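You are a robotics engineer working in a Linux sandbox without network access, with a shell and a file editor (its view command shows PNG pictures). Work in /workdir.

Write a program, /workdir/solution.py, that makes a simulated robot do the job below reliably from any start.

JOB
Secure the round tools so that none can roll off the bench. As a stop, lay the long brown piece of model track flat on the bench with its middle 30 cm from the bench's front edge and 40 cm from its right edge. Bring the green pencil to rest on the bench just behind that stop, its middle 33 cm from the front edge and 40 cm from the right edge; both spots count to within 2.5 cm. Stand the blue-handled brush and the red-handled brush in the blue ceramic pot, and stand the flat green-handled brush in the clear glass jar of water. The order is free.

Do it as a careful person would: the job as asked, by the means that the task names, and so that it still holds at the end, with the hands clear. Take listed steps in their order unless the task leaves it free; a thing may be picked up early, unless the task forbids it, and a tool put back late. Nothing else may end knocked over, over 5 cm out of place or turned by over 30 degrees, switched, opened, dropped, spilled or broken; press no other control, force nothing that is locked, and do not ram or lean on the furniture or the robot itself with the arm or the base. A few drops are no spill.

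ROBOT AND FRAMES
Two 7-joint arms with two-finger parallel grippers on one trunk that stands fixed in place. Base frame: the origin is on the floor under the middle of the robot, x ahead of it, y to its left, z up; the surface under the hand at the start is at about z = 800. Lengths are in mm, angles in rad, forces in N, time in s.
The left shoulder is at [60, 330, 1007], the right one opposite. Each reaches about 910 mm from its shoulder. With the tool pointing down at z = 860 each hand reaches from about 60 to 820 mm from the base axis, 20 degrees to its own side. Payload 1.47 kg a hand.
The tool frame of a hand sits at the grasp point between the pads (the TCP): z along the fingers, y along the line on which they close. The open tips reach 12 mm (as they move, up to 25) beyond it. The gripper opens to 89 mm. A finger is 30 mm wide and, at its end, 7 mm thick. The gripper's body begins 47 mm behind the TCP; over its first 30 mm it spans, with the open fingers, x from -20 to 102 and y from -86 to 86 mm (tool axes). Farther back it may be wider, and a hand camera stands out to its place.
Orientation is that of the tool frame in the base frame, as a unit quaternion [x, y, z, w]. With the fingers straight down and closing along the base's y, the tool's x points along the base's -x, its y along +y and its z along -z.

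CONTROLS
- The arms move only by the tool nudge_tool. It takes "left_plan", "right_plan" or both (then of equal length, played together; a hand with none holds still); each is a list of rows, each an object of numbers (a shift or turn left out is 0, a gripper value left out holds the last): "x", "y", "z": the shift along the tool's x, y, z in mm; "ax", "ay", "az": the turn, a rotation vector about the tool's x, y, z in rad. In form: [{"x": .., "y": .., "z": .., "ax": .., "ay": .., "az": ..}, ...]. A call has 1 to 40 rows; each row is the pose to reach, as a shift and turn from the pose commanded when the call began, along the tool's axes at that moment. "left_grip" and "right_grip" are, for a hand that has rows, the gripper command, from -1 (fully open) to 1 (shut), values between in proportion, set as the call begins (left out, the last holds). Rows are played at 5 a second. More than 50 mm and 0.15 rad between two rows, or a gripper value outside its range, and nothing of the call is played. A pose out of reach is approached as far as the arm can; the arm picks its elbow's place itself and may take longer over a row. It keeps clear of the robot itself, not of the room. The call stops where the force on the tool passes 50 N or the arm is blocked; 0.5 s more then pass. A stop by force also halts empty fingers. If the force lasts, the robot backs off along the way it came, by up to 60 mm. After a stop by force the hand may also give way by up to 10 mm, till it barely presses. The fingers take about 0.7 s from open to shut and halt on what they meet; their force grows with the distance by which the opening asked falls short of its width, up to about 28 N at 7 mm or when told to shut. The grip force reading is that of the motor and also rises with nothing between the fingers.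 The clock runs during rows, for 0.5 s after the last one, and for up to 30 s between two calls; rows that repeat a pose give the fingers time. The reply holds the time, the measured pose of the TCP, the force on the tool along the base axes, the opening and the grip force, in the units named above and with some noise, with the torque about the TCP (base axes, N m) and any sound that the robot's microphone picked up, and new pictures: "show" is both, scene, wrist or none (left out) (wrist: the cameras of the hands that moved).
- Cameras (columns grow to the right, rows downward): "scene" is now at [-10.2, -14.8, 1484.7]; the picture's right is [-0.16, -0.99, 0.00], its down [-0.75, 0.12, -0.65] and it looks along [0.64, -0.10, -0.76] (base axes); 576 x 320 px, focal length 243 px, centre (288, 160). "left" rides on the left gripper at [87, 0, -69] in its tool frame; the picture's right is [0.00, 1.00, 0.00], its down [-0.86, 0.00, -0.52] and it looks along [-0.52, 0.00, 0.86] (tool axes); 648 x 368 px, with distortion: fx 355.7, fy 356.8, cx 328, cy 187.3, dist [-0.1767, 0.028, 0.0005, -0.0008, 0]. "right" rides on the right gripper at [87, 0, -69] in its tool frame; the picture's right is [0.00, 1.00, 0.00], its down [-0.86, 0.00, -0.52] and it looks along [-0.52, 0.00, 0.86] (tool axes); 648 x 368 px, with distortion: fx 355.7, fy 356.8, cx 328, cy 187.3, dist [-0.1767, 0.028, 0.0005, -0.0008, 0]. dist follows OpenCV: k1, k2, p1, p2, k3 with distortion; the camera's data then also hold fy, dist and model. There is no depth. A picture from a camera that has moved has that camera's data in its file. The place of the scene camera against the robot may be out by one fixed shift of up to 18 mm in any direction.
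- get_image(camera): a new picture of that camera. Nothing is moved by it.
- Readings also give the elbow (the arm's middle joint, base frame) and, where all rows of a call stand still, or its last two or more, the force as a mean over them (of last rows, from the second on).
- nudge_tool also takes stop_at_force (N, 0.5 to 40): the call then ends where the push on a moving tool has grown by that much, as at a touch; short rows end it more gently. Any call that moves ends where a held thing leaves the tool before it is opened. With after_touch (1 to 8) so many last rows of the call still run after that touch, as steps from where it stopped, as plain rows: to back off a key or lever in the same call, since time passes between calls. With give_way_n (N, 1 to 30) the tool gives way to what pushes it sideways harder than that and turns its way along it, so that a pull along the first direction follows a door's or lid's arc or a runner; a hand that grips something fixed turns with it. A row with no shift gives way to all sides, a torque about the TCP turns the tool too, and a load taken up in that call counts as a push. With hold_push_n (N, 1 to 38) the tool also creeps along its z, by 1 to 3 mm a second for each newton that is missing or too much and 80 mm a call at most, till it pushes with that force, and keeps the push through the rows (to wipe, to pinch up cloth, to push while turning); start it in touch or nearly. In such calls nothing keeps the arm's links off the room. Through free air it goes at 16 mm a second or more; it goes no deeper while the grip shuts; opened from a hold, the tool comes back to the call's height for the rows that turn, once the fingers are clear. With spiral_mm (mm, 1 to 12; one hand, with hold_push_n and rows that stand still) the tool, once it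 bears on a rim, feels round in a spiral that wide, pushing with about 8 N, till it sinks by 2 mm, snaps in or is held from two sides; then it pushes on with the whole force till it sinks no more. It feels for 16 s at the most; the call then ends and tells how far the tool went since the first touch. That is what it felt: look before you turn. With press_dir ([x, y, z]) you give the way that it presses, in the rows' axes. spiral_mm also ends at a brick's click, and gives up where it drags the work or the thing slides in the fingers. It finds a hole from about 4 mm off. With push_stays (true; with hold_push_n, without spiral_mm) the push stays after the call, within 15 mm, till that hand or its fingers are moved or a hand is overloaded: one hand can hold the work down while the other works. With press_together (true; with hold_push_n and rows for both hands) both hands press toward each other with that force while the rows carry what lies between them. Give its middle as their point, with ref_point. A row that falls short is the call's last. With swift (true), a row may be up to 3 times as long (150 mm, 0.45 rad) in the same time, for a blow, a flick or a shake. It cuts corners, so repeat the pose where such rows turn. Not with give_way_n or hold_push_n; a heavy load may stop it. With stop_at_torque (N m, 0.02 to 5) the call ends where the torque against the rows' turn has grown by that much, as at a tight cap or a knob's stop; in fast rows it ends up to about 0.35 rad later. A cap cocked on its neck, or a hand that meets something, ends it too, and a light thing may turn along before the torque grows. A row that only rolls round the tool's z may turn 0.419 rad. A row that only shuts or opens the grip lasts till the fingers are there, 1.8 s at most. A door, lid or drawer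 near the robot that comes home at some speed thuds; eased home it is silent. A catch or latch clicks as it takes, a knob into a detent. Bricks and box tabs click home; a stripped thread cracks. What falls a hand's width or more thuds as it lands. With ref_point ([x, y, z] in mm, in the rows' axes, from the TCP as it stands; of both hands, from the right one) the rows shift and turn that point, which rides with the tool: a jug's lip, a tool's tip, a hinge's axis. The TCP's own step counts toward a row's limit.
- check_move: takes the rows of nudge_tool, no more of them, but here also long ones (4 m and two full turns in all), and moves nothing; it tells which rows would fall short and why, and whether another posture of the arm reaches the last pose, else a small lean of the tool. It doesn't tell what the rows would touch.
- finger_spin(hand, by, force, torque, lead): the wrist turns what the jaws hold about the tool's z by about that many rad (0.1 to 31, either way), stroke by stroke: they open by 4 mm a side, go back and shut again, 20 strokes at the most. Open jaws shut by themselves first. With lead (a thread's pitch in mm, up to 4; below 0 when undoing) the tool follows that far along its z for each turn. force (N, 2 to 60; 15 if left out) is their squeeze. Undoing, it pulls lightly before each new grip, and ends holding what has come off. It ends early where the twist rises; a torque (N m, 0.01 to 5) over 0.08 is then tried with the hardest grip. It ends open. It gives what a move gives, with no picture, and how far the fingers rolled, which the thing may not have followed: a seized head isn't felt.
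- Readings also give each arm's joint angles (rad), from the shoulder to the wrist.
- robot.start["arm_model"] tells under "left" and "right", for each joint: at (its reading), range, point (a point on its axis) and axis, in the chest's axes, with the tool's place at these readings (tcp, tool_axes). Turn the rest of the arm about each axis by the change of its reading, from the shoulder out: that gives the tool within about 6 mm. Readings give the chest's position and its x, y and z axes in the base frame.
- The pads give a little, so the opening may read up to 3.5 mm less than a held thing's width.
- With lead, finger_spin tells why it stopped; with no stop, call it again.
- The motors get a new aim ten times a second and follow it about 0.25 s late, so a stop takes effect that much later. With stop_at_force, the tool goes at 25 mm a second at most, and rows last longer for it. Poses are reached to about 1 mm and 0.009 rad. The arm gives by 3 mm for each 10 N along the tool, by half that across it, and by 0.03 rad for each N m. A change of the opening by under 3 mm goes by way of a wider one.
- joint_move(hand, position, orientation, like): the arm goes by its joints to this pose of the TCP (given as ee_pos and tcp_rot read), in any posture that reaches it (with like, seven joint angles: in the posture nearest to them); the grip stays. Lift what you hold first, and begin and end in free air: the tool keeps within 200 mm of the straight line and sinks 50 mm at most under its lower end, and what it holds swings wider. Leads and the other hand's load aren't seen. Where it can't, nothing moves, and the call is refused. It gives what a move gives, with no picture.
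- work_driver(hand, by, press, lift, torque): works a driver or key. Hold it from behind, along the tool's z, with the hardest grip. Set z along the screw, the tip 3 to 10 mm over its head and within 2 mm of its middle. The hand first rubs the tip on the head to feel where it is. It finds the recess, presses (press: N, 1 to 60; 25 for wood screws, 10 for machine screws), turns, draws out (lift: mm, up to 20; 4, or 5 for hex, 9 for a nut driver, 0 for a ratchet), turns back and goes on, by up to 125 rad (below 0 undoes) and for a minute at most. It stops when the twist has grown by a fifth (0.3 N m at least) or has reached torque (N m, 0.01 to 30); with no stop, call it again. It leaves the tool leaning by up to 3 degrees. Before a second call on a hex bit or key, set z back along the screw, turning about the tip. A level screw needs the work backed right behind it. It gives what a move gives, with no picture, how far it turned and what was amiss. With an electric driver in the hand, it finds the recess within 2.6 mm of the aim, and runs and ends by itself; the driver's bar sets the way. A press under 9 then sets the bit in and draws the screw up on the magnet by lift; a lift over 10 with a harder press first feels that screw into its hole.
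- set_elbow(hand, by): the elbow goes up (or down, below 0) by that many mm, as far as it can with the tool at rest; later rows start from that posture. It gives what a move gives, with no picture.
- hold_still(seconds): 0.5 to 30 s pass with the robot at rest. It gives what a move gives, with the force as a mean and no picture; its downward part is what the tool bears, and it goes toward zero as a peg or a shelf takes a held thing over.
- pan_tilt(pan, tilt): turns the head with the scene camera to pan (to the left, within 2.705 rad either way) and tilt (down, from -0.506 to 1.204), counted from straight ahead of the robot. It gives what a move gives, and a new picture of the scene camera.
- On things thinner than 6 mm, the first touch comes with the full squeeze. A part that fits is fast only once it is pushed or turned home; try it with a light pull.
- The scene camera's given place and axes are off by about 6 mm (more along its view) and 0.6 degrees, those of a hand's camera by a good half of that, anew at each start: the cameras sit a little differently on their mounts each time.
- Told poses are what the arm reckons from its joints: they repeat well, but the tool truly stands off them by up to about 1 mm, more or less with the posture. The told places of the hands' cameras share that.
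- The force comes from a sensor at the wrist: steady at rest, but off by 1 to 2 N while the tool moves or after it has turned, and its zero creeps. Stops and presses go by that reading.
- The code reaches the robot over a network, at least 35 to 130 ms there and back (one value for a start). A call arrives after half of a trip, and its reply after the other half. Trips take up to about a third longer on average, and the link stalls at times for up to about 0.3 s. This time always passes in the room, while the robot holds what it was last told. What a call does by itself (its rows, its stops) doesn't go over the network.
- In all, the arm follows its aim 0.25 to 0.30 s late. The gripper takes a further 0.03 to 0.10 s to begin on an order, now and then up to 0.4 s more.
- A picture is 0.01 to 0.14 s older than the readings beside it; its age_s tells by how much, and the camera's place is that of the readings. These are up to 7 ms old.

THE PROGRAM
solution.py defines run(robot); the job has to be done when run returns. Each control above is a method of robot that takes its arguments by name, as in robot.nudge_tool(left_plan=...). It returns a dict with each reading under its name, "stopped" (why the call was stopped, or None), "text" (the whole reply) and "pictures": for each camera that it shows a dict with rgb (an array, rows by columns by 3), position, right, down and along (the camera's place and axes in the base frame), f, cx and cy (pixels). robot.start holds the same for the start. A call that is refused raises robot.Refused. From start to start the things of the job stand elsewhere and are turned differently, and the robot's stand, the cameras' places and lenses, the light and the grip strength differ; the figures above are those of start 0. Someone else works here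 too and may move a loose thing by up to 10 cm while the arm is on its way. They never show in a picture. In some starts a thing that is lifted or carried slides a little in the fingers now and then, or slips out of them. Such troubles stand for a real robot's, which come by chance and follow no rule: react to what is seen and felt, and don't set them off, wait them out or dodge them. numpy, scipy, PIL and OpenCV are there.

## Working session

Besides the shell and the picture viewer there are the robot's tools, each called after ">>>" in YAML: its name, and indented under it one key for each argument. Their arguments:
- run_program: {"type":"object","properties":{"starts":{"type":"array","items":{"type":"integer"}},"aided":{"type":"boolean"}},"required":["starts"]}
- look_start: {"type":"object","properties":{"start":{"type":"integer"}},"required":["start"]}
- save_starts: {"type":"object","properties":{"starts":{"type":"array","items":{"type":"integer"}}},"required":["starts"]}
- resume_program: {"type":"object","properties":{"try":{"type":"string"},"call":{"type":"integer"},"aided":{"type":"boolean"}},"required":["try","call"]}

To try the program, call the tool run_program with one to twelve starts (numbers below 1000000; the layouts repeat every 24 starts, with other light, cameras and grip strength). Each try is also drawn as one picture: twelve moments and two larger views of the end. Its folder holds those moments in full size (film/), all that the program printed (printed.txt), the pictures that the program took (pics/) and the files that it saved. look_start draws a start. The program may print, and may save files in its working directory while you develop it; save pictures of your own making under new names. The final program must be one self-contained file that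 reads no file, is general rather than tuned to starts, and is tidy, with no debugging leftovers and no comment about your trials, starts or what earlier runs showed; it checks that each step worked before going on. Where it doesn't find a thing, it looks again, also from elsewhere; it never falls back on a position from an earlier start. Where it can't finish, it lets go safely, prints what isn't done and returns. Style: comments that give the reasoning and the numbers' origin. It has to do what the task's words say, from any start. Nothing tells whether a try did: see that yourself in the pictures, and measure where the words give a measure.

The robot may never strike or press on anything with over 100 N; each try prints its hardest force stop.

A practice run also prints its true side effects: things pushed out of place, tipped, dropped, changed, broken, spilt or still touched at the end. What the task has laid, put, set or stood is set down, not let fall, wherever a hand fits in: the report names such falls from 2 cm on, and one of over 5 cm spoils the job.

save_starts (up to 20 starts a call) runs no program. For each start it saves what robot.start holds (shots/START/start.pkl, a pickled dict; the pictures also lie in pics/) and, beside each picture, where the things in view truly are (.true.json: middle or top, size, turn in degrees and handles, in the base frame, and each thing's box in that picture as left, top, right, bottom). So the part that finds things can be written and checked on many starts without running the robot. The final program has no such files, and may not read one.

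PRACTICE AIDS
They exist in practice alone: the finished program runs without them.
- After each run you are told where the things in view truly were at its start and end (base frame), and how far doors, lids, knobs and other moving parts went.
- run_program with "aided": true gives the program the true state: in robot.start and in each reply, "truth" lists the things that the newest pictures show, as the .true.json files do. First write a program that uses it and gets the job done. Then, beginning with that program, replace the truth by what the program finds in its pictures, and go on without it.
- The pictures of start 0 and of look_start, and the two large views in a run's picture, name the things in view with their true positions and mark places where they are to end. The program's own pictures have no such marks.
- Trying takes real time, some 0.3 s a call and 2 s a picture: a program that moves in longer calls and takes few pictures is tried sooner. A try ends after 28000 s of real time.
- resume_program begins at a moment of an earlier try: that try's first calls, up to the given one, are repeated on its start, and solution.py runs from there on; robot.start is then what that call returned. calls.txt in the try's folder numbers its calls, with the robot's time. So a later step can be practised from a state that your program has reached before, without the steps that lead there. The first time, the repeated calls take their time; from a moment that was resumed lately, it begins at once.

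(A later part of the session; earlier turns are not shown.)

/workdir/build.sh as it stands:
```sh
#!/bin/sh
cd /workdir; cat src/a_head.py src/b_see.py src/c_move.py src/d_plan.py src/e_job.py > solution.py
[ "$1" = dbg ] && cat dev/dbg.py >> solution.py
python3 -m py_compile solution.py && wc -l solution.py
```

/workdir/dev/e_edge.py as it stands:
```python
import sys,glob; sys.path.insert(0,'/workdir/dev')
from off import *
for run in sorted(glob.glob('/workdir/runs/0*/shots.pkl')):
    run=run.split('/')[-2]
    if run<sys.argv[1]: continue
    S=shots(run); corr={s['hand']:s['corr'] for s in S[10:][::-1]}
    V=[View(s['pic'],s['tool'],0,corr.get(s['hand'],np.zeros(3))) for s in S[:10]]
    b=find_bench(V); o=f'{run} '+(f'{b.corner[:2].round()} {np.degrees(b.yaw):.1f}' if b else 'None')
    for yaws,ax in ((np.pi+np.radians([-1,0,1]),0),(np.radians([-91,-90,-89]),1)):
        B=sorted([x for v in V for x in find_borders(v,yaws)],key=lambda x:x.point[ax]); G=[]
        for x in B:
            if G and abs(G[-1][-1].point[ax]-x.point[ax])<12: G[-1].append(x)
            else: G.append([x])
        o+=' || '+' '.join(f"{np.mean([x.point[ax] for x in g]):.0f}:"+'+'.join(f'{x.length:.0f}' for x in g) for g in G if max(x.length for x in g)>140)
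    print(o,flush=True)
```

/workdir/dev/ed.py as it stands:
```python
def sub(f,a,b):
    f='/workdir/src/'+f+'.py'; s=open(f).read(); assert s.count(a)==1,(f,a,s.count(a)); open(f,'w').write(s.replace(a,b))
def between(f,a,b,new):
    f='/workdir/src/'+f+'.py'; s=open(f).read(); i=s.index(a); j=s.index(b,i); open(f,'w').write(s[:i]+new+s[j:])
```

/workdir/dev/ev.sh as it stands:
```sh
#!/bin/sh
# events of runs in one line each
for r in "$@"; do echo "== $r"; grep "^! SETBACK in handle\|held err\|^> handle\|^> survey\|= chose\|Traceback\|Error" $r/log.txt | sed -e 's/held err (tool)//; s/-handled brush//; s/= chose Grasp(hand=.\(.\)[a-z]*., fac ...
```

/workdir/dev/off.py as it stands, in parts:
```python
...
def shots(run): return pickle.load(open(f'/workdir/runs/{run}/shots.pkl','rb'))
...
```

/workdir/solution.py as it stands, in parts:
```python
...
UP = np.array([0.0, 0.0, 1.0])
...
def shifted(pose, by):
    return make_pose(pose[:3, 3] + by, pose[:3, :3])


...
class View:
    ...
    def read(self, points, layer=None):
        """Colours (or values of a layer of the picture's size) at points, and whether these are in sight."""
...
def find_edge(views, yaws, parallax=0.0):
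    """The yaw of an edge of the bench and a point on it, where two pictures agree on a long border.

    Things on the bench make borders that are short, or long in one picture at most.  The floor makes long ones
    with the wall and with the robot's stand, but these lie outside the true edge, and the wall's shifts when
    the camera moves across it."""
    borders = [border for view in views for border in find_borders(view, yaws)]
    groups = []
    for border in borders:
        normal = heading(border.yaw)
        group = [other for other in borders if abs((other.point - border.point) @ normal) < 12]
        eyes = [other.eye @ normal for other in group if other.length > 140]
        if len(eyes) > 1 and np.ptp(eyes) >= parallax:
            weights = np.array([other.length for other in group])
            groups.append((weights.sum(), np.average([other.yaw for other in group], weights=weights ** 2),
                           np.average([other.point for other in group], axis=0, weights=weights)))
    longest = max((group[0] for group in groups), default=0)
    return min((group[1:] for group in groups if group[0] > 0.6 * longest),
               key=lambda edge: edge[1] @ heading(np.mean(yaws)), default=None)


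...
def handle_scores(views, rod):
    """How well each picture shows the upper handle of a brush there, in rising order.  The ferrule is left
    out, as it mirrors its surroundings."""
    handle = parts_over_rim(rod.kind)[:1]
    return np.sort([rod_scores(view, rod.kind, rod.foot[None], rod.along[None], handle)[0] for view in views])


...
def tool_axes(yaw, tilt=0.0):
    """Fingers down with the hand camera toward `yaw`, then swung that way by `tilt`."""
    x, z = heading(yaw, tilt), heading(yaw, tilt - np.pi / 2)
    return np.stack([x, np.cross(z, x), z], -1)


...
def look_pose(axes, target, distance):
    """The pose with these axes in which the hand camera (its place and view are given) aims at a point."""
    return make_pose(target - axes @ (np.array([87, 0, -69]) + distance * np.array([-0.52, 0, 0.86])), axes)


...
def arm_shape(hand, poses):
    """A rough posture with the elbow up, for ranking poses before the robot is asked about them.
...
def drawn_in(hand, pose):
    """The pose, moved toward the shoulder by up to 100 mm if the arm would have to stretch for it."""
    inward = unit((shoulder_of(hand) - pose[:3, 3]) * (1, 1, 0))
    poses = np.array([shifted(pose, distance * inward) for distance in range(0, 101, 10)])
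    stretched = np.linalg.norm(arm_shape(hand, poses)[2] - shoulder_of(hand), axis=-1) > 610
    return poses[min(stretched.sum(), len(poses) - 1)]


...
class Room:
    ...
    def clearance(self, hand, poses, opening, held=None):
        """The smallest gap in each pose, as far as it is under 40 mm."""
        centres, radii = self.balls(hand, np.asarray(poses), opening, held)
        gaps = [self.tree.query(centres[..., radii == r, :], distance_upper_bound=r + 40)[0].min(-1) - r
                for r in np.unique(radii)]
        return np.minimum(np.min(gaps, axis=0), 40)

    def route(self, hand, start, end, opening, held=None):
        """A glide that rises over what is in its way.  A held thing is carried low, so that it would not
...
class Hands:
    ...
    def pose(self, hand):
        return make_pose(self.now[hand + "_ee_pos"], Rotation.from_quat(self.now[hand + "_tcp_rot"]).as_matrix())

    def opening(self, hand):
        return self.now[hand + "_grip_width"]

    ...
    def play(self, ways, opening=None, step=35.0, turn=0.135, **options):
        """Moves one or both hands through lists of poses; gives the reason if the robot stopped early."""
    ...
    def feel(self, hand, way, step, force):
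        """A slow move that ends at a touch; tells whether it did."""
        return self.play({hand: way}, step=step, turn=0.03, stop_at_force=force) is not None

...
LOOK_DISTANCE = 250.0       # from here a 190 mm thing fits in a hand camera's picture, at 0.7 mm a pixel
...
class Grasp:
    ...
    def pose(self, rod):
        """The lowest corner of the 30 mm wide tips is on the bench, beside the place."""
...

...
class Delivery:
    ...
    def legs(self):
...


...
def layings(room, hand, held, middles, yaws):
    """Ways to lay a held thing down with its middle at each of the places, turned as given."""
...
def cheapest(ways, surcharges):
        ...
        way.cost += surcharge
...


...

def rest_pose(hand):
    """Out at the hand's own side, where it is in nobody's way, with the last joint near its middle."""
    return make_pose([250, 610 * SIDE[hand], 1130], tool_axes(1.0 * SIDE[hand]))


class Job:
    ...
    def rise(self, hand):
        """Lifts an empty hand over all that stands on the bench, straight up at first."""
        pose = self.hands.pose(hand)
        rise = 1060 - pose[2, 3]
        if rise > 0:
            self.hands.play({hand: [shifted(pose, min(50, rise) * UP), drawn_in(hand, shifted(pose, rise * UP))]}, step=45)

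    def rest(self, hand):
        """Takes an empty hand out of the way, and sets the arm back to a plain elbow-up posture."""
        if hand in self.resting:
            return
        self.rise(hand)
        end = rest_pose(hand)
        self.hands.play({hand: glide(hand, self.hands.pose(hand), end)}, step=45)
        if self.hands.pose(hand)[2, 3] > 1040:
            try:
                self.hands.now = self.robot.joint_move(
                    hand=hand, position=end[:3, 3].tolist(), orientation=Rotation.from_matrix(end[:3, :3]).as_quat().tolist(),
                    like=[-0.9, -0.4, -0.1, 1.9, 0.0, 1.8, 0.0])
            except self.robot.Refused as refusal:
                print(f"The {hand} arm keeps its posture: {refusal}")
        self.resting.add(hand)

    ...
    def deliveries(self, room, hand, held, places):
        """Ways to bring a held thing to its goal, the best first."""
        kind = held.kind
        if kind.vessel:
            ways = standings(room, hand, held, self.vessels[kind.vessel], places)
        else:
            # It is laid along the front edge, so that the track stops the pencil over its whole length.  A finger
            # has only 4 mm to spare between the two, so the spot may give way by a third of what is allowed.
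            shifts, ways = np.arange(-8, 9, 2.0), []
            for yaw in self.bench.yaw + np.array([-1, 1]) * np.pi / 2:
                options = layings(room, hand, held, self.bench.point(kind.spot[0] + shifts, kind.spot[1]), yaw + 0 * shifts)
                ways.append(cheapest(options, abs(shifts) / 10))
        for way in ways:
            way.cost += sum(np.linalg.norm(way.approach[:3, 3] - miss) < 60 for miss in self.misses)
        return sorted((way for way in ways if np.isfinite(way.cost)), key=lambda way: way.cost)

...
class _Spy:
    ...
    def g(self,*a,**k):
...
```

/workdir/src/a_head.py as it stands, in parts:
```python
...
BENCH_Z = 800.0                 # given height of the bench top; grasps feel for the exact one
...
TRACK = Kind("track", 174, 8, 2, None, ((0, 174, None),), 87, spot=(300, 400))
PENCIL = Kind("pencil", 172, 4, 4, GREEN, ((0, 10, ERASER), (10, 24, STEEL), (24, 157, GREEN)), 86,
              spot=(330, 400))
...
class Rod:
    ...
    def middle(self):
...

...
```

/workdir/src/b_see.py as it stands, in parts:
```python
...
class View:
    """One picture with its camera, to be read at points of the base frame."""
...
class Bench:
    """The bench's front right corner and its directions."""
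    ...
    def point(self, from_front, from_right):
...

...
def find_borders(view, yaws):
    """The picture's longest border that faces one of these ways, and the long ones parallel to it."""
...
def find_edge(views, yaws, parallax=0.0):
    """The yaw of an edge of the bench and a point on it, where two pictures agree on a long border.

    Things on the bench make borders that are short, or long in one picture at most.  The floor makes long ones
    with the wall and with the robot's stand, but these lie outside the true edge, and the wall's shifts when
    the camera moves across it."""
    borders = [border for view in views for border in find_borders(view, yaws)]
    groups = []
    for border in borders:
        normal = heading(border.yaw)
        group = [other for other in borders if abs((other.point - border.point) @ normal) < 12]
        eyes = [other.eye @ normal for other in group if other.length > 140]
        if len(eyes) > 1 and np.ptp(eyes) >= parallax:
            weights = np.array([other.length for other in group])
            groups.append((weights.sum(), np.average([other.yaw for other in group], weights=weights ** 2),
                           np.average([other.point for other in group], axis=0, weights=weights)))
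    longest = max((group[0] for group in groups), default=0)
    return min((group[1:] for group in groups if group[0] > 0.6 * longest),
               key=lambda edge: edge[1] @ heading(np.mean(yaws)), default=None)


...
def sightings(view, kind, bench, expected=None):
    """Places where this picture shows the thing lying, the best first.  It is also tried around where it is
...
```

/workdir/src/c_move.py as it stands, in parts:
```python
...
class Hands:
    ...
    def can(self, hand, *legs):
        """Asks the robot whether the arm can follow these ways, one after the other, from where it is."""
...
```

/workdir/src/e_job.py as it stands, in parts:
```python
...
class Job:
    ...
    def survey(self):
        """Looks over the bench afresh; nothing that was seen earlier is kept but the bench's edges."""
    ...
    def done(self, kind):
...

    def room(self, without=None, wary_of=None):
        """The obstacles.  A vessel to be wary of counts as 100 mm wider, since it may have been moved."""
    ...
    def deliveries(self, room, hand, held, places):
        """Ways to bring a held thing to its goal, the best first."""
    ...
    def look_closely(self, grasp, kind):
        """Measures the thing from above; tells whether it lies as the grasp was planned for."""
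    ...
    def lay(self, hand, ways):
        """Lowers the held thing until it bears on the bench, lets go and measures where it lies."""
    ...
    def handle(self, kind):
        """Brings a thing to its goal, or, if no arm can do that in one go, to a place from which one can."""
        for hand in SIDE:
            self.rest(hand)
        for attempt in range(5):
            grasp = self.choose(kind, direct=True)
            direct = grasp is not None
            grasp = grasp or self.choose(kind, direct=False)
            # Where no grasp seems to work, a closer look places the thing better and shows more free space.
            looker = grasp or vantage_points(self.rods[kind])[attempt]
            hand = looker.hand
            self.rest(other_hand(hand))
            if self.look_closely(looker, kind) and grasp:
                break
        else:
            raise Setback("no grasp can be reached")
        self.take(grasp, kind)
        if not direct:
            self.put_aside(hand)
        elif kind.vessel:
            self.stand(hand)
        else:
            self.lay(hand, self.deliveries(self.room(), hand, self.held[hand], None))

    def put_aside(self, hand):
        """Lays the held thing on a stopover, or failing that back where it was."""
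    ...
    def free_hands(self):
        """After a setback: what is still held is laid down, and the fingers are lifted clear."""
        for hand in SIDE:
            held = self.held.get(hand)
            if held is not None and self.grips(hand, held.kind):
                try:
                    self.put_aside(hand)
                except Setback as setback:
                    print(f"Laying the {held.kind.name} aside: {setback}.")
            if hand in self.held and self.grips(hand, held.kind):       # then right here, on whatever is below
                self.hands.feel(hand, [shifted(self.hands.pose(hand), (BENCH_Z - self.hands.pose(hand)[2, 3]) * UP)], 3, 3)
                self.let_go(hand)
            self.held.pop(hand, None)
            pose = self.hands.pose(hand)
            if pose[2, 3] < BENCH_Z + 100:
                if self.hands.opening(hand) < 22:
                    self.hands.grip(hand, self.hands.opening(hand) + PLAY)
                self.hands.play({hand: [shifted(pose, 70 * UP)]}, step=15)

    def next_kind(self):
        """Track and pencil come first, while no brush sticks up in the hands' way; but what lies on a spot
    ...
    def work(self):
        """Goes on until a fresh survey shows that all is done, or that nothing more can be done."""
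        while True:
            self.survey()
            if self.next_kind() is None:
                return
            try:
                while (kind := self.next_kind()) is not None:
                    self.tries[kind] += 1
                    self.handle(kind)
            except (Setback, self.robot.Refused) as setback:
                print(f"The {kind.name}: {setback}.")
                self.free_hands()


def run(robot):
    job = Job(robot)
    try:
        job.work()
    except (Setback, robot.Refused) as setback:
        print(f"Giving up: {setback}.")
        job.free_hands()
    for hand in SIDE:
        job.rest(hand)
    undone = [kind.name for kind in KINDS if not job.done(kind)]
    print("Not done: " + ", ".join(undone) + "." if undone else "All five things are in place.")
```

>>> run_program:
  starts: [72,73,75,76,83,101]

```text
start 72: the program ran to its end; ended at 375 s after 190 calls; force stops 0; side effects: none; picture: runs/016_start72/film.png
truly, at the start (base frame, mm): long model track middle [367.0, -349.0, 802.0], turned -90.0 degrees; hobby bench middle [668.0, 547.0, 400.0], turned -90.0 degrees; pencil middle [292.0, -112.0, 804.0], turned -90.0 degrees; round paintbrush middle [223.0, -232.0, 804.0], turned 68.0 degrees; stick pot middle [339.0, 364.0, 833.0], turned 9.0 degrees; stubby paintbrush middle [700.0, -105.0, 812.0], turned -90.0 degrees; flat paintbrush middle [517.0, 258.0, 806.0], turned -128.0 degrees; rinse jar middle [693.0, 41.0, 842.0], turned 81.0 degrees; shaker cup middle [550.0, -370.0, 865.0], slid to -0.0 (shut 0.0, open 4.0); paint shaker middle [550.0, -370.0, 828.0], turned -90.0 degrees
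truly, at the end (base frame, mm): long model track middle [490.0, -48.0, 802.0], turned 90.0 degrees; hobby bench middle [668.0, 547.0, 400.0], turned -90.0 degrees; pencil middle [521.0, -49.0, 804.0], turned 90.0 degrees; round paintbrush middle [309.0, 359.0, 878.0], turned -164.0 degrees; stick pot middle [339.0, 364.0, 833.0], turned 9.0 degrees; stubby paintbrush middle [332.0, 391.0, 875.0], turned 114.0 degrees; flat paintbrush middle [715.0, 44.0, 884.0], turned -165.0 degrees; rinse jar middle [693.0, 41.0, 842.0], turned 81.0 degrees
truly, parts that move: shaker cup slides from 0 (shut) to 4 (open) mm: -0 at the start, -0 to -0 on the way, -0 at the end; second bench drawer unit drawer slides from 0 (shut) to 475 (open) mm: 0 at the start, 0 to 0 on the way, 0 at the end; dial turns from 0 (shut) to 355 (open) degrees: 0 at the start, 0 to 0 on the way, 0 at the end
All five things are in place.

start 73: the program ran to its end; ended at 452 s after 225 calls; force stops 0; side effects: none; picture: runs/016_start73/film.png
truly, at the start (base frame, mm): long model track middle [355.0, -200.0, 802.0], turned -90.0 degrees; hobby bench middle [668.0, 547.0, 400.0], turned -90.0 degrees; pencil middle [596.0, 48.0, 804.0], turned -90.0 degrees; round paintbrush middle [421.0, 9.0, 804.0], turned -81.0 degrees; stick pot middle [420.0, 232.0, 833.0], turned -167.0 degrees; stubby paintbrush middle [700.0, -105.0, 812.0], turned -90.0 degrees; flat paintbrush middle [634.0, 214.0, 806.0], turned 178.0 degrees; rinse jar middle [685.0, 116.0, 842.0], turned 124.0 degrees; shaker cup middle [550.0, -370.0, 865.0], slid to -0.0 (shut 0.0, open 4.0)
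truly, at the end (base frame, mm): long model track middle [492.0, -50.0, 802.0], turned 90.0 degrees; hobby bench middle [668.0, 547.0, 400.0], turned -90.0 degrees; pencil middle [524.0, -47.0, 804.0], turned -90.0 degrees; round paintbrush middle [445.0, 250.0, 878.0], turned 35.0 degrees; stick pot middle [420.0, 232.0, 833.0], turned -167.0 degrees; stubby paintbrush middle [446.0, 240.0, 875.0], turned 28.0 degrees; flat paintbrush middle [685.0, 94.0, 884.0], turned 89.0 degrees; rinse jar middle [685.0, 116.0, 842.0], turned 124.0 degrees
truly, parts that move: shaker cup slides from 0 (shut) to 4 (open) mm: -0 at the start, -0 to -0 on the way, -0 at the end; dial turns from 0 (shut) to 355 (open) degrees: 0 at the start, 0 to 0 on the way, 0 at the end
The track: it is not between the fingers.
All five things are in place.

start 75: the program ran to its end; ended at 411 s after 199 calls; force stops 0; side effects: none; picture: runs/016_start75/film.png
truly, at the start (base frame, mm): long model track middle [360.0, -383.0, 802.0], turned -90.0 degrees; hobby bench middle [668.0, 547.0, 400.0], turned -90.0 degrees; pencil middle [303.0, -139.0, 804.0], turned -90.0 degrees; round paintbrush middle [458.0, -291.0, 804.0], turned 106.0 degrees; stick pot middle [354.0, 404.0, 833.0], turned -37.0 degrees; stubby paintbrush middle [700.0, -105.0, 812.0], turned -90.0 degrees; flat paintbrush middle [533.0, 259.0, 806.0], turned 26.0 degrees; rinse jar middle [582.0, 114.0, 842.0], turned -23.0 degrees; shaker cup middle [550.0, -370.0, 865.0], slid to -0.0 (shut 0.0, open 4.0); paint shaker middle [550.0, -370.0, 828.0], turned -90.0 degrees
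truly, at the end (base frame, mm): long model track middle [494.0, -37.0, 802.0], turned -90.0 degrees; hobby bench middle [668.0, 547.0, 400.0], turned -90.0 degrees; pencil middle [523.0, -39.0, 804.0], turned -90.0 degrees; round paintbrush middle [376.0, 425.0, 878.0], turned 40.0 degrees; stick pot middle [354.0, 404.0, 833.0], turned -37.0 degrees; stubby paintbrush middle [380.0, 413.0, 875.0], turned 31.0 degrees; flat paintbrush middle [603.0, 106.0, 884.0], turned 164.0 degrees; rinse jar middle [582.0, 114.0, 842.0], turned -23.0 degrees
truly, parts that move: shaker cup slides from 0 (shut) to 4 (open) mm: -0 at the start, -0 to -0 on the way, -0 at the end; second bench drawer unit drawer slides from 0 (shut) to 475 (open) mm: 0 at the start, 0 to 0 on the way, 0 at the end
All five things are in place.

start 76: the program ran to its end; ended at 384 s after 192 calls; force stops 0; side effects: none; picture: runs/016_start76/film.png
truly, at the start (base frame, mm): long model track middle [406.0, -154.0, 802.0], turned -90.0 degrees; hobby bench middle [668.0, 547.0, 400.0], turned -90.0 degrees; pencil middle [263.0, 36.0, 804.0], turned -90.0 degrees; round paintbrush middle [271.0, -294.0, 804.0], turned 1.0 degrees; stick pot middle [409.0, 144.0, 833.0], turned 3.0 degrees; stubby paintbrush middle [700.0, -105.0, 812.0], turned -90.0 degrees; flat paintbrush middle [658.0, 355.0, 806.0], turned -4.0 degrees; rinse jar middle [704.0, 90.0, 842.0], turned -7.0 degrees; shaker cup middle [550.0, -370.0, 865.0], slid to -0.0 (shut 0.0, open 4.0); paint shaker middle [550.0, -370.0, 828.0], turned -90.0 degrees
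truly, at the end (base frame, mm): long model track middle [489.0, -55.0, 802.0], turned 90.0 degrees; hobby bench middle [668.0, 547.0, 400.0], turned -90.0 degrees; pencil middle [521.0, -54.0, 804.0], turned -90.0 degrees; round paintbrush middle [381.0, 157.0, 878.0], turned 152.0 degrees; stick pot middle [409.0, 144.0, 833.0], turned 3.0 degrees; stubby paintbrush middle [392.0, 169.0, 878.0], turned 134.0 degrees; flat paintbrush middle [726.0, 96.0, 884.0], turned -167.0 degrees; rinse jar middle [704.0, 90.0, 842.0], turned -7.0 degrees
truly, parts that move: shaker cup slides from 0 (shut) to 4 (open) mm: -0 at the start, -0 to -0 on the way, -0 at the end; second bench drawer unit drawer slides from 0 (shut) to 475 (open) mm: 0 at the start, 0 to 0 on the way, 0 at the end; dial turns from 0 (shut) to 355 (open) degrees: 0 at the start, 0 to 0 on the way, 0 at the end; top left small parts cabinet drawer slides from 0 (shut) to 125 (open) mm: 0 at the start, 0 to 0 on the way, 0 at the end; second left small parts cabinet drawer slides from 0 (shut) to 125 (open) mm: 0 at the start, 0 to 0 on the way, 0 at the end
All five things are in place.

start 83: the program ran to its end; ended at 386 s after 193 calls; force stops 0; side effects: none; picture: runs/016_start83/film.png
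truly, at the start (base frame, mm): long model track middle [414.0, -260.0, 802.0], turned -90.0 degrees; hobby bench middle [668.0, 547.0, 400.0], turned -90.0 degrees; pencil middle [586.0, 30.0, 804.0], turned -90.0 degrees; round paintbrush middle [396.0, -48.0, 804.0], turned -73.0 degrees; stick pot middle [404.0, 302.0, 833.0], turned 12.0 degrees; stubby paintbrush middle [700.0, -105.0, 812.0], turned -90.0 degrees; flat paintbrush middle [579.0, 287.0, 806.0], turned -106.0 degrees; rinse jar middle [717.0, 104.0, 842.0], turned 36.0 degrees; shaker cup middle [550.0, -370.0, 865.0], slid to -0.0 (shut 0.0, open 4.0); paint shaker middle [550.0, -370.0, 828.0], turned -90.0 degrees
truly, at the end (base frame, mm): long model track middle [489.0, -50.0, 802.0], turned 90.0 degrees; hobby bench middle [668.0, 547.0, 400.0], turned -90.0 degrees; pencil middle [521.0, -52.0, 804.0], turned -90.0 degrees; round paintbrush middle [394.0, 331.0, 879.0], turned 118.0 degrees; stick pot middle [404.0, 302.0, 833.0], turned 12.0 degrees; stubby paintbrush middle [427.0, 317.0, 875.0], turned 46.0 degrees; flat paintbrush middle [739.0, 108.0, 884.0], turned -167.0 degrees; rinse jar middle [717.0, 104.0, 842.0], turned 36.0 degrees
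truly, parts that move: shaker cup slides from 0 (shut) to 4 (open) mm: -0 at the start, -0 to -0 on the way, -0 at the end; third bench drawer unit drawer slides from 0 (shut) to 475 (open) mm: 0 at the start, 0 to 0 on the way, 0 at the end; dial turns from 0 (shut) to 355 (open) degrees: 0 at the start, 0 to 0 on the way, 0 at the end; top left small parts cabinet drawer slides from 0 (shut) to 125 (open) mm: 0 at the start, 0 to 0 on the way, 0 at the end; second left small parts cabinet drawer slides from 0 (shut) to 125 (open) mm: 0 at the start, 0 to 0 on the way, 0 at the end; third left small parts cabinet drawer slides from 0 (shut) to 125 (open) mm: 0 at the start, 0 to 0 on the way, 0 at the end; bottom left small parts cabinet drawer slides from 0 (shut) to 125 (open) mm: 0 at the start, 0 to 0 on the way, 0 at the end; bottom second small parts cabinet drawer slides from 0 (shut) to 125 (open) mm: 0 at the start, 0 to 0 on the way, 0 at the end
All five things are in place.

start 101: the program ran to its end; ended at 399 s after 199 calls; force stops 0; side effects: none; picture: runs/016_start101/film.png
truly, at the start (base frame, mm): long model track middle [356.0, -309.0, 802.0], turned -90.0 degrees; hobby bench middle [668.0, 497.0, 400.0], turned -90.0 degrees; pencil middle [262.0, -36.0, 804.0], turned -90.0 degrees; round paintbrush middle [285.0, -313.0, 804.0], turned -74.0 degrees; stick pot middle [256.0, 351.0, 833.0], turned -65.0 degrees; stubby paintbrush middle [700.0, -155.0, 812.0], turned -90.0 degrees; flat paintbrush middle [541.0, 126.0, 806.0], turned 177.0 degrees; rinse jar middle [682.0, 33.0, 842.0], turned -47.0 degrees; shaker cup middle [550.0, -420.0, 865.0], slid to -0.0 (shut 0.0, open 4.0); paint shaker middle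 [550.0, -420.0, 828.0], turned -90.0 degrees
truly, at the end (base frame, mm): long model track middle [490.0, -98.0, 802.0], turned -90.0 degrees; hobby bench middle [668.0, 497.0, 400.0], turned -90.0 degrees; pencil middle [520.0, -101.0, 804.0], turned 90.0 degrees; round paintbrush middle [245.0, 379.0, 878.0], turned 113.0 degrees; stick pot middle [256.0, 351.0, 833.0], turned -65.0 degrees; stubby paintbrush middle [236.0, 370.0, 875.0], turned 123.0 degrees; flat paintbrush middle [689.0, 12.0, 884.0], turned 106.0 degrees; rinse jar middle [682.0, 33.0, 842.0], turned -47.0 degrees; booth fan switch middle [656.0, 692.0, 1181.0], turned to -24.0 degrees (shut -24.0, open 24.0); booth light switch middle [670.0, 638.0, 1181.0], turned to 24.0 degrees (shut -24.0, open 24.0); shaker cup middle [550.0, -420.0, 865.0], slid to -0.0 (shut 0.0, open 4.0)
truly, parts that move: shaker cup slides from 0 (shut) to 4 (open) mm: -0 at the start, -0 to -0 on the way, -0 at the end; booth light switch turns from -24 (shut) to 24 (open) degrees: 24 at the start, 24 to 24 on the way, 24 at the end; booth fan switch turns from -24 (shut) to 24 (open) degrees: -24 at the start, -24 to -24 on the way, -24 at the end; dial turns from 0 (shut) to 355 (open) degrees: 0 at the start, 0 to 0 on the way, 0 at the end
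All five things are in place.
```

```bash
cd /workdir && for r in runs/015_* runs/016_*; do echo $r $(grep -m1 "^= bench" $r/log.txt | cut -c1-120) $(grep "^= track" $r/log.txt | tail -1|cut -c1-40); done; python dev/e_edge.py 015 | cut -c1-300; sh dev/ev.sh runs/016_*
```

```text
runs/015_start74 = bench [ 241.2 -452.7 800. ] 0.0 corr {'left': array([ 0.7, -2.7, 0. ]), 'right': array([ 3.5, -0.7, 0. ])} = track mid[539.3 -51.2 802. ] yaw91 pit
runs/015_start77 = bench [ 188.8 -497.2 800. ] 0.0 corr {'left': array([-0.2, -4.3, 0. ]), 'right': array([ 3.7, -1.3, 0. ])} = track mid[488.2 -94.6 802. ] yaw90 pit
runs/015_start80 = bench [ 191.6 -397.6 800. ] -0.0 corr {'left': array([-1.3, -2.6, 0. ]), 'right': array([1. , 5.7, 0. ])} = track mid[493.2 -0.3 802. ] yaw90 pit
runs/015_start82 = bench [ 187.1 -401.2 800. ] 0.0 corr {'left': array([-4.1, -0.7, 0. ]), 'right': array([ 1.3, -3. , 0. ])} = track mid[484.3 -1.6 802. ] yaw89 pit
runs/016_start101 = bench [ 188.7 -498.5 800. ] -0.1 corr {'left': array([ 1.6, -1.2, 0. ]), 'right': array([3. , 0.1, 0. ])} = track mid[488.5 -88.6 802. ] yaw88 pit
runs/016_start72 = bench [ 190.3 -451. 800. ] -0.0 corr {'left': array([2.8, 1.9, 0. ]), 'right': array([ 0.1, -4.8, 0. ])} = track mid[490.9 -49.6 802. ] yaw89 pit
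runs/016_start73 = bench [ 191.3 -447.8 800. ] -0.0 corr {'left': array([ 0.1, -3.6, 0. ]), 'right': array([ 0.6, -4.3, 0. ])} = track mid[492.6 -45.7 802. ] yaw89 pit
runs/016_start75 = bench [ 193.3 -438.5 800. ] -0.0 corr {'left': array([ 1.7, -0.5, 0. ]), 'right': array([-0.9, 1.1, 0. ])} = track mid[496.5 -29.2 802. ] yaw90 pit
runs/016_start76 = bench [ 188.7 -450.8 800. ] 0.0 corr {'left': array([ 0.7, -2.6, 0. ]), 'right': array([-0.6, -2.4, 0. ])} = track mid[491.1 -53.5 802. ] yaw89 pit
runs/016_start83 = bench [ 188.4 -449. 800. ] -0.1 corr {'left': array([ 4.4, -0.7, 0. ]), 'right': array([-1. , 2.6, 0. ])} = track mid[489. -53.6 802. ] yaw89 pit
015_start74 [ 241. -453.] 0.0 || 184:178+128 244:685+189+406+547+158+84 323:88+112+169+65 || -659:241 -586:144 -453:313+221+399+283 -228:179 448:197
015_start77 [ 189. -497.] 0.0 || 190:717+558+190+342 || -668:142 -598:142 -497:267+272 -276:199+89+77 446:184
015_start80 [ 192. -398.] -0.0 || 192:554+647+101+315 || -639:251 -569:148 -397:420+206+69+261+261 446:182
015_start82 [ 187. -401.] 0.0 || 188:559+648+102+294 407:181 || -641:301 -571:194 -402:288+334+72+243+436 449:179
016_start101 [ 189. -499.] -0.1 || 190:559+711+319+191 || -672:152 -599:144 -499:241+269 -273:82+200+84 453:190
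016_start72 [ 190. -451.] -0.0 || 191:551+641+142+318 || -655:250 -584:161 -451:276+224+415+276 -227:67+77+198 451:184
016_start73 [ 191. -448.] -0.0 || 192:697+549+153+331 || -653:186 -447:441+278+301+270 -224:81+172+77 447:192
016_start75 [ 193. -439.] -0.0 || 194:578+680+359+150 397:146+83 || -651:228 -581:168 -441:408+253+260+285 -227:94+69+177 448:184
016_start76 [ 189. -451.] 0.0 || 189:680+144+558+320 409:186 || -654:233 -583:142 -451:303+247+296+446 -225:180+69+85 449:189
016_start83 [ 188. -449.] -0.1 || 190:557+688+143+307 || -659:212 -450:403+295+253+280 -228:79+171+81 447:182
== runs/016_start101
 > survey 
 > track  G(r 1 0 87)
 > pencil  G(r 1 0 86)
 > green  G(l 1 0.5 112)
 > blue  G(r 1 0.65 98)
 > red  G(r 1 0.3 89) > survey 
== runs/016_start72
 > survey 
 > track  G(r 1 0 87)
 > pencil  G(l -1 0 86)
 > green  G(l 1 0.65 112)
 > blue  G(l 1 0.65 98)
 > red  = chose None G(r 1 0.3 60) G(r 1 0.3 89) > survey 
== runs/016_start73
 > survey 
 > track  G(r 1 0 87) !! it is not between the fingers > survey 
 > track  G(r 1 0 87)
 > pencil  G(l 1 0 86)
 > green  G(l 1 0.3 105)
 > blue  G(r 1 0.65 98)
 > red  G(r 1 0.5 89) G(r 1 0.5 89) > survey 
== runs/016_start75
 > survey 
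 > track  G(r 1 0 87) G(r 1 0 87)
 > pencil  G(l -1 0 86)
 > green  G(l 1 0.65 112)
 > blue  G(r 1 0.65 98)
 > red  = chose None G(r -1 0 60) G(r 1 0.5 89) > survey 
== runs/016_start76
 > survey 
 > track  G(r 1 0 87)
 > pencil  G(l -1 0 86)
 > green  G(l 1 0.65 112)
 > blue  G(r 1 0.65 98)
 > red  G(r 1 0.3 89) G(r 1 0.5 89) > survey 
== runs/016_start83
 > survey 
 > track  G(r 1 0 87)
 > pencil  G(l 1 0 86)
 > green  G(l 1 0.65 120)
 > blue  G(r 1 0.65 98)
 > red  = chose None G(r 1 0 60) G(r 1 0.3 89) > survey 
```

View /workdir/runs/016_start75/film.png

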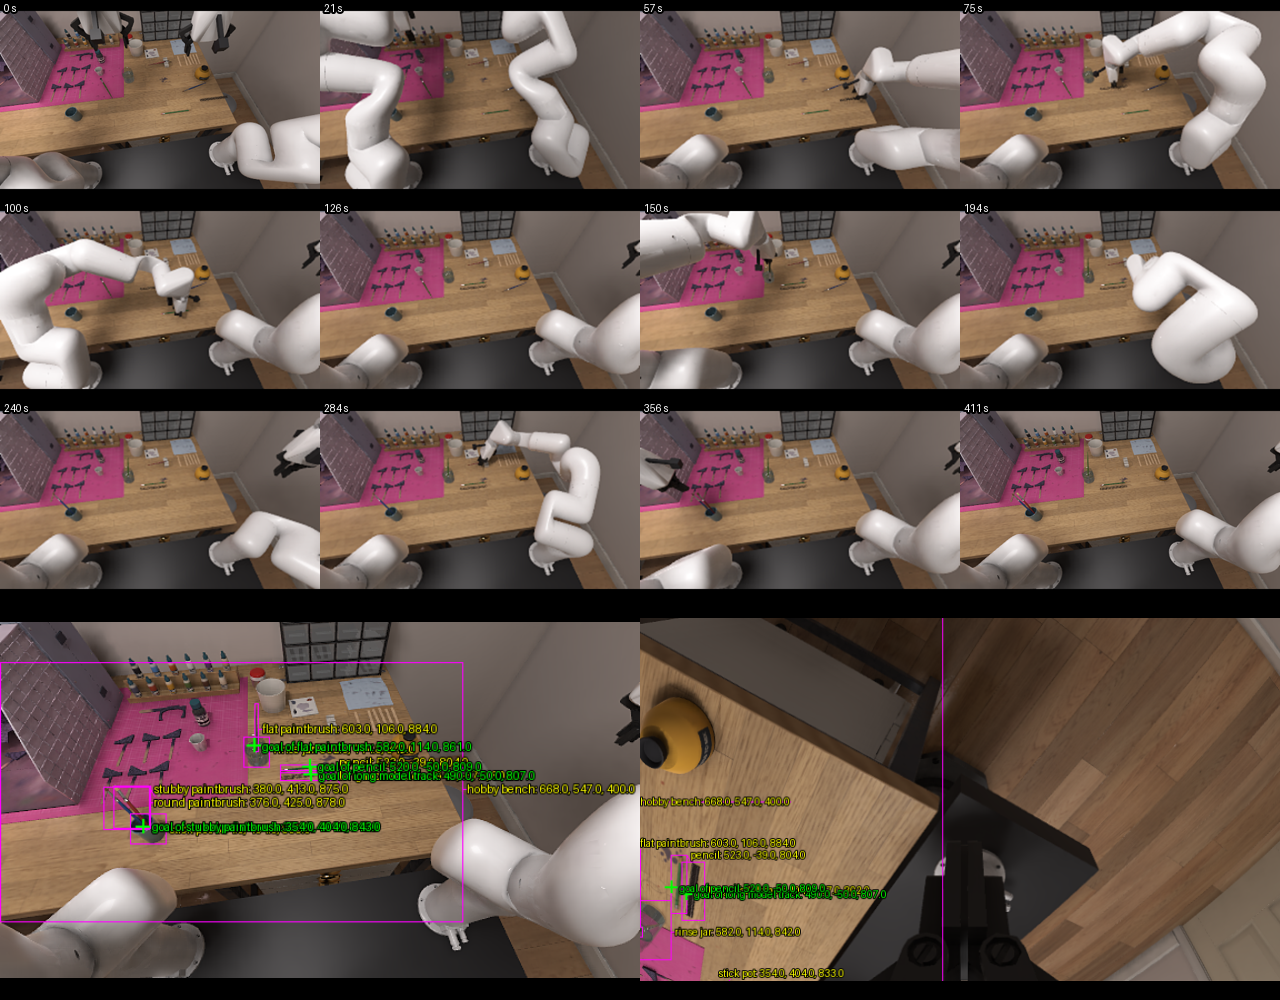

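```bash
cd /workdir && cat > /tmp/t3.py <<'EOF'
import sys; sys.path.insert(0,'/workdir/dev')
from off import *
for run in sys.argv[1:]:
    S=shots(run); corr={s['hand']:s['corr'] for s in S[10:][::-1]}
    V=[View(s['pic'],s['tool'],0,corr.get(s['hand'],np.zeros(3))) for s in S[:10]]
    print(run,corr)
    for s,v in zip(S,V):
        B=[(b.point[:2].round().tolist(),round(b.length),round(np.degrees(b.yaw))) for b in find_borders(v,np.radians([-91,-90,-89])) if -520<b.point[1]<-380]
        R=[(k.name[:3],r.middle[:2].round().tolist(),round(np.degrees(r.yaw))) for k in (TRACK,PENCIL) for r in sightings(v,k,Bench(np.array([190,-450,800.]),0))[:1]]
        print(' ',s['hand'],v.eye.round(),B,R)
EOF
python /tmp/t3.py 016_start75 009_start1; grep "^= \(True\|False\|held\)" runs/016_start75/log.txt | head -5 | cut -c1-150
```

```text
016_start75 {'right': array([-0.88,  1.1 ,  0.  ]), 'left': array([ 1.74, -0.46,  0.  ])}
  left [ 241.  133. 1175.] [] [('pen', [304.0, -141.0], -90)]
  right [ 267. -385. 1170.] [([425.0, -449.0], 408, -90)] [('tra', [356.0, -387.0], -90)]
  left [ 259.  358. 1175.] [] []
  right [ 244.  -59. 1170.] [([352.0, -435.0], 260, -90)] [('tra', [354.0, -369.0], 90), ('pen', [304.0, -140.0], -90)]
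  left [ 461.  354. 1163.] [] [('pen', [551.0, 267.0], -154)]
  right [ 449.  -58. 1157.] [([669.0, -388.0], 82, -90), ([662.0, -434.0], 285, -90)] []
  left [ 442.  120. 1161.] [] []
  right [ 459. -293. 1159.] [([465.0, -447.0], 253, -90)] [('tra', [368.0, -377.0], 87)]
  left [ 631.  337. 1148.] [] [('pen', [301.0, -143.0], -90)]
  right [ 632. -330. 1146.] [] [('tra', [682.0, -329.0], -178), ('pen', [312.0, -136.0], -90)]
009_start1 {'right': array([-2.46,  1.88,  0.  ]), 'left': array([0.46, 1.29, 0.  ])}
  left [ 243.  131. 1175.] [] [('tra', [351.0, -200.0], 90)]
  right [ 252. -303. 1176.] [([269.0, -447.0], 153, -91)] [('tra', [354.0, -202.0], 89)]
  left [ 447.  120. 1162.] [] [('tra', [426.0, 6.0], 98), ('pen', [596.0, 47.0], -90)]
  right [ 458. -293. 1162.] [([463.0, -447.0], 275, -91)] [('pen', [599.0, 43.0], -90)]
  left [ 462.  354. 1162.] [] []
  right [ 446.  -60. 1163.] [([682.0, -394.0], 76, -91), ([663.0, -444.0], 252, -91)] [('pen', [597.0, 47.0], -91)]
  left [ 262.  358. 1176.] [] []
  right [ 245.  -62. 1175.] [([350.0, -444.0], 281, -91)] [('tra', [353.0, -197.0], 90)]
  left [ 354. -330. 1019.] [] [('tra', [513.0, -5.0], 60), ('pen', [600.0, 49.0], -92)]
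  left [ 352. -286.  922.] [] [('tra', [351.0, -195.0], -88)]
= False track mid[ 358.6 -375.5  802. ] yaw-92 pitch0 s0.89
= True track mid[ 358.3 -383.5  802. ] yaw-92 pitch0 s0.87
= held [86.8  0.  23.3] [-100.     0.    -0.3] track mid[ 360.9 -384.1  829.3] yaw-92 pitch0 s0.87
= True pencil mid[ 305.8 -138.4  804. ] yaw-89 pitch0 s0.87
= held [-86.1   0.   21.5] [100.    0.   -0.1] pencil mid[ 305.  -138.1  831.8] yaw-89 pitch-0 s0.87
```

```bash
cd /workdir && cat > /tmp/e4.py <<'EOF'
from ed import *
between('b_see','''        group = [other for other in borders if abs(''','''    longest = max(''','''        group = [other for other in borders if abs((other.point - border.point) @ normal) < 20]
        eyes = [other.eye @ normal for other in group if other.length > 140]
        if len(eyes) > 1 and np.ptp(eyes) >= parallax:
            lengths = np.array([other.length for other in group])
            # A camera's error of aim shifts the border the more, the more slanting its view across it is.
            slants = np.array([(other.point - other.eye) @ normal / (other.eye[2] - BENCH_Z) for other in group])
            groups.append((lengths.sum(), np.average([other.yaw for other in group], weights=lengths ** 2),
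                           np.average([other.point for other in group], axis=0, weights=lengths / (1 + slants ** 2) ** 2)))
''')
sub('e_job','''        """Brings a thing to its goal, or, if no arm can do that in one go, to a place from which one can."""
''','''        """Brings a thing to its goal, or, if no arm can do that in one go, to a place from which one can.
        Tells whether it had to be moved at all."""
''')
sub('e_job','''            if self.look_closely(looker, kind) and grasp:
                break
''','''            as_planned = self.look_closely(looker, kind)
            if self.done(kind):
                return False
            if as_planned and grasp:
                break
''')
sub('e_job','''            self.lay(hand, self.deliveries(self.room(), hand, self.held[hand], None))
''','''            self.lay(hand, self.deliveries(self.room(), hand, self.held[hand], None))
        return True
''')
between('e_job','''        while True:
            self.survey()''','''def run(robot)''','''        changed = True
        while changed:
            self.survey()
            changed = False
            try:
                while (kind := self.next_kind()) is not None:
                    self.tries[kind] += 1
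                    changed |= self.handle(kind)
            except (Setback, self.robot.Refused) as setback:
                print(f"The {kind.name}: {setback}.")
                self.free_hands()
                changed = True


''')
sub('e_job','''                except Setback as setback:
                    print(f"Laying''','''                except (Setback, self.robot.Refused) as setback:
                    print(f"Laying''')
EOF
PYTHONPATH=dev python /tmp/e4.py && python dev/e_edge.py 009 2>&1 | cut -d'|' -f1 | paste - - - 
```

```text
009_start1 [ 186. -444.] -0.6 	009_start2 [ 240. -445.] 0.2 	009_start3 [ 188. -451.] -0.1 
009_start4 [ 189. -446.] -0.0 	010_start1 [ 187. -443.] -0.5 	010_start2 [ 238. -445.] 0.0 
010_start5 None 	010_start6 [ 189. -445.] -0.1 	010_start7 [ 187. -450.] 0.0 
011_start10 [ 191. -395.] 0.0 	011_start11 [ 185. -451.] -0.2 	011_start27 [ 189. -449.] 0.0 
011_start28 [ 188. -453.] 0.0 	011_start8 [ 190. -398.] 0.0 	011_start9 [ 190. -447.] 0.0 
012_start11 [ 185. -450.] -0.2 	012_start27 [ 189. -449.] 0.0 	012_start3 [ 188. -449.] -0.1 
012_start4 [ 189. -448.] -0.1 	013_start48 [ 192. -454.] 0.0 	013_start49 [ 190. -448.] 0.0 
013_start50 [ 245. -451.] 0.5 	013_start53 None 	013_start54 [ 189. -450.] -0.2 
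013_start55 [ 187. -446.] 0.0 	014_start50 [ 243. -451.] 0.3 	014_start54 [ 190. -451.] -0.1 
014_start55 [ 191. -449.] 0.5 	014_start56 [ 189. -400.] -0.0 	014_start57 [ 188. -448.] 0.0 
014_start58 [ 194. -400.] 0.3 	015_start74 [ 243. -452.] 0.2 	015_start77 [ 189. -497.] 0.0 
015_start80 [ 192. -399.] -0.0 	015_start82 [ 187. -401.] 0.0 	016_start101 [ 189. -499.] -0.1 
016_start72 [ 190. -451.] -0.0 	016_start73 [ 191. -449.] -0.0 	016_start75 [ 193. -446.] -0.0 
016_start76 [ 189. -449.] 0.0 	016_start83 [ 188. -449.] -0.1 	
```

```bash
cd /workdir && ./build.sh && python - <<'EOF'
import ast,re,collections
src=open('solution.py').read(); t=ast.parse(src)
names=collections.Counter(re.findall(r'[A-Za-z_][A-Za-z_0-9]*',src))
for n in ast.walk(t):
    if isinstance(n,(ast.FunctionDef,ast.ClassDef)) and names[n.name]<2: print('unused def',n.name)
    if isinstance(n,ast.Name) and isinstance(n.ctx,ast.Store) and names[n.id]<2: print('unused name',n.id,n.lineno)
    if isinstance(n,ast.Attribute) and isinstance(n.ctx,ast.Store) and names[n.attr]<2: print('unused attr',n.attr)
for f in ast.walk(t):
    if isinstance(f,ast.FunctionDef):
        loads={n.id for n in ast.walk(f) if isinstance(n,ast.Name) and isinstance(n.ctx,ast.Load)}
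        st={n.id for n in ast.walk(f) if isinstance(n,ast.Name) and isinstance(n.ctx,ast.Store)}|{a.arg for a in f.args.args}
        u=st-loads-{'_','self'}
        if u: print(f.name,u)
print(collections.Counter(len(l)//10*10 for l in src.splitlines() if len(l)>110))
for i,l in enumerate(src.splitlines(),1):
    if len(l)>120: print(i,len(l),l)
EOF
```

```text
1438 solution.py
Counter({110: 33, 120: 14, 130: 1})
289 123                            np.average([other.point for other in group], axis=0, weights=lengths / (1 + slants ** 2) ** 2)))
308 125     places, colours = zip(*[(place, colour) for a, b, colour in parts or kind.parts for place in np.arange(a + 1.5, b, 3.0)])
604 125         poses[:, :3, :3] = Rotation.from_rotvec(lean0 + np.outer(t, lean1 - lean0)).as_matrix() @ tool_axes(turn0 + t * turn)
837 122     return sorted(options, key=lambda g: -arm_shape(g.hand, look_pose(g.pose(rod)[:3, :3], rod.middle, LOOK_DISTANCE))[0])
1036 125                 if upright and (rod is None or sum(handle_scores(views, upright) ** 2 - handle_scores(views, rod) ** 2) > 0):
1069 123         way = self.room().route(hand, self.hands.pose(hand), end, opening or self.hands.opening(hand), self.held.get(hand))
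1082 123             self.hands.play({hand: [shifted(pose, min(50, rise) * UP), drawn_in(hand, shifted(pose, rise * UP))]}, step=45)
1094 126                     hand=hand, position=end[:3, 3].tolist(), orientation=Rotation.from_matrix(end[:3, :3]).as_quat().tolist(),
1112 124                 options = layings(room, hand, held, self.bench.point(kind.spot[0] + shifts, kind.spot[1]), yaw + 0 * shifts)
1133 123         target = self.vessels[kind.vessel] if kind.vessel in self.vessels else self.bench.point(*(kind.spot or (300, 400)))
1292 134             if room.clearance(hand, swing, self.hands.opening(hand), held).min() > 1 and self.hands.can(hand, swing, *way.legs()[1:]):
1392 123                 self.hands.feel(hand, [shifted(self.hands.pose(hand), (BENCH_Z - self.hands.pose(hand)[2, 3]) * UP)], 3, 3)
```

```bash
cd /workdir && cat > /tmp/e5.py <<'EOF'
from ed import *
sub('b_see','''            slants = np.array([(other.point - other.eye) @ normal / (other.eye[2] - BENCH_Z) for other in group])
''','''            slants = np.array([(other.point - other.eye) @ normal / (other.eye[2] - BENCH_Z) for other in group])
            weights = lengths / (1 + slants ** 2) ** 2
''')
sub('b_see','axis=0, weights=lengths / (1 + slants ** 2) ** 2)))','axis=0, weights=weights)))')
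sub('b_see','''    places, colours = zip(*[(place, colour) for a, b, colour in parts or kind.parts for place in np.arange(a + 1.5, b, 3.0)])
''','''    places, colours = zip(*[(place, colour) for a, b, colour in parts or kind.parts
                            for place in np.arange(a + 1.5, b, 3.0)])
''')
sub('c_move','''        poses[:, :3, :3] = Rotation.from_rotvec(lean0 + np.outer(t, lean1 - lean0)).as_matrix() @ tool_axes(turn0 + t * turn)
''','''        leans = Rotation.from_rotvec(lean0 + np.outer(t, lean1 - lean0)).as_matrix()
        poses[:, :3, :3] = leans @ tool_axes(turn0 + t * turn)
''')
sub('d_plan','''    return sorted(options, key=lambda g: -arm_shape(g.hand, look_pose(g.pose(rod)[:3, :3], rod.middle, LOOK_DISTANCE))[0])
''','''    ease = {grasp: arm_shape(grasp.hand, look_pose(grasp.pose(rod)[:3, :3], rod.middle, LOOK_DISTANCE))[0]
            for grasp in options}
    return sorted(options, key=lambda grasp: -ease[grasp])
''')
sub('e_job','''                if upright and (rod is None or sum(handle_scores(views, upright) ** 2 - handle_scores(views, rod) ** 2) > 0):
''','''                if upright and (rod is None
                                or sum(handle_scores(views, upright) ** 2) > sum(handle_scores(views, rod) ** 2)):
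''')
sub('e_job','''        way = self.room().route(hand, self.hands.pose(hand), end, opening or self.hands.opening(hand), self.held.get(hand))
''','''        width = opening or self.hands.opening(hand)
        way = self.room().route(hand, self.hands.pose(hand), end, width, self.held.get(hand))
''')
sub('e_job','''            self.hands.play({hand: [shifted(pose, min(50, rise) * UP), drawn_in(hand, shifted(pose, rise * UP))]}, step=45)
''','''            way = [shifted(pose, min(50, rise) * UP), drawn_in(hand, shifted(pose, rise * UP))]
            self.hands.play({hand: way}, step=45)
''')
sub('e_job','''                self.hands.now = self.robot.joint_move(
                    hand=hand, position=end[:3, 3].tolist(), orientation=Rotation.from_matrix(end[:3, :3]).as_quat().tolist(),
                    like=[-0.9, -0.4, -0.1, 1.9, 0.0, 1.8, 0.0])
''','''                self.hands.now = self.robot.joint_move(
                    hand=hand, position=end[:3, 3].tolist(),
                    orientation=Rotation.from_matrix(end[:3, :3]).as_quat().tolist(), like=list(REST_JOINTS))
''')
sub('e_job','''def rest_pose(hand):''','''# Joint angles near the rest pose, with the elbow up and the roll joints near their middles; the arms mirror each other.
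REST_JOINTS = (-0.9, -0.4, -0.1, 1.9, 0.0, 1.8, 0.0)


def rest_pose(hand):''')
sub('e_job','''            shifts, ways = np.arange(-8, 9, 2.0), []
            for yaw in self.bench.yaw + np.array([-1, 1]) * np.pi / 2:
                options = layings(room, hand, held, self.bench.point(kind.spot[0] + shifts, kind.spot[1]), yaw + 0 * shifts)
                ways.append(cheapest(options, abs(shifts) / 10))
''','''            shifts = np.arange(-8, 9, 2.0)
            middles = self.bench.point(kind.spot[0] + shifts, kind.spot[1])
            ways = [cheapest(layings(room, hand, held, middles, [yaw] * len(shifts)), abs(shifts) / 10)
                    for yaw in (self.bench.yaw - np.pi / 2, self.bench.yaw + np.pi / 2)]
''')
sub('e_job','''        target = self.vessels[kind.vessel] if kind.vessel in self.vessels else self.bench.point(*(kind.spot or (300, 400)))
''','''        target = self.vessels.get(kind.vessel, self.bench.point(*TRACK.spot))
''')
sub('e_job','''            if room.clearance(hand, swing, self.hands.opening(hand), held).min() > 1 and self.hands.can(hand, swing, *way.legs()[1:]):
''','''            clear = room.clearance(hand, swing, self.hands.opening(hand), held).min() > 1
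            if clear and self.hands.can(hand, swing, *way.legs()[1:]):
''')
sub('e_job','''                self.hands.feel(hand, [shifted(self.hands.pose(hand), (BENCH_Z - self.hands.pose(hand)[2, 3]) * UP)], 3, 3)
''','''                pose = self.hands.pose(hand)
                self.hands.feel(hand, [shifted(pose, (BENCH_Z - pose[2, 3]) * UP)], 3, 3)
''')
EOF
PYTHONPATH=dev python /tmp/e5.py && ./build.sh && awk 'length>120' solution.py; grep -n -i "trial\|start [0-9]\|layout\|debug\|earlier run" solution.py; cp solution.py /tmp/final_candidate1.py
```

```text
1452 solution.py
```

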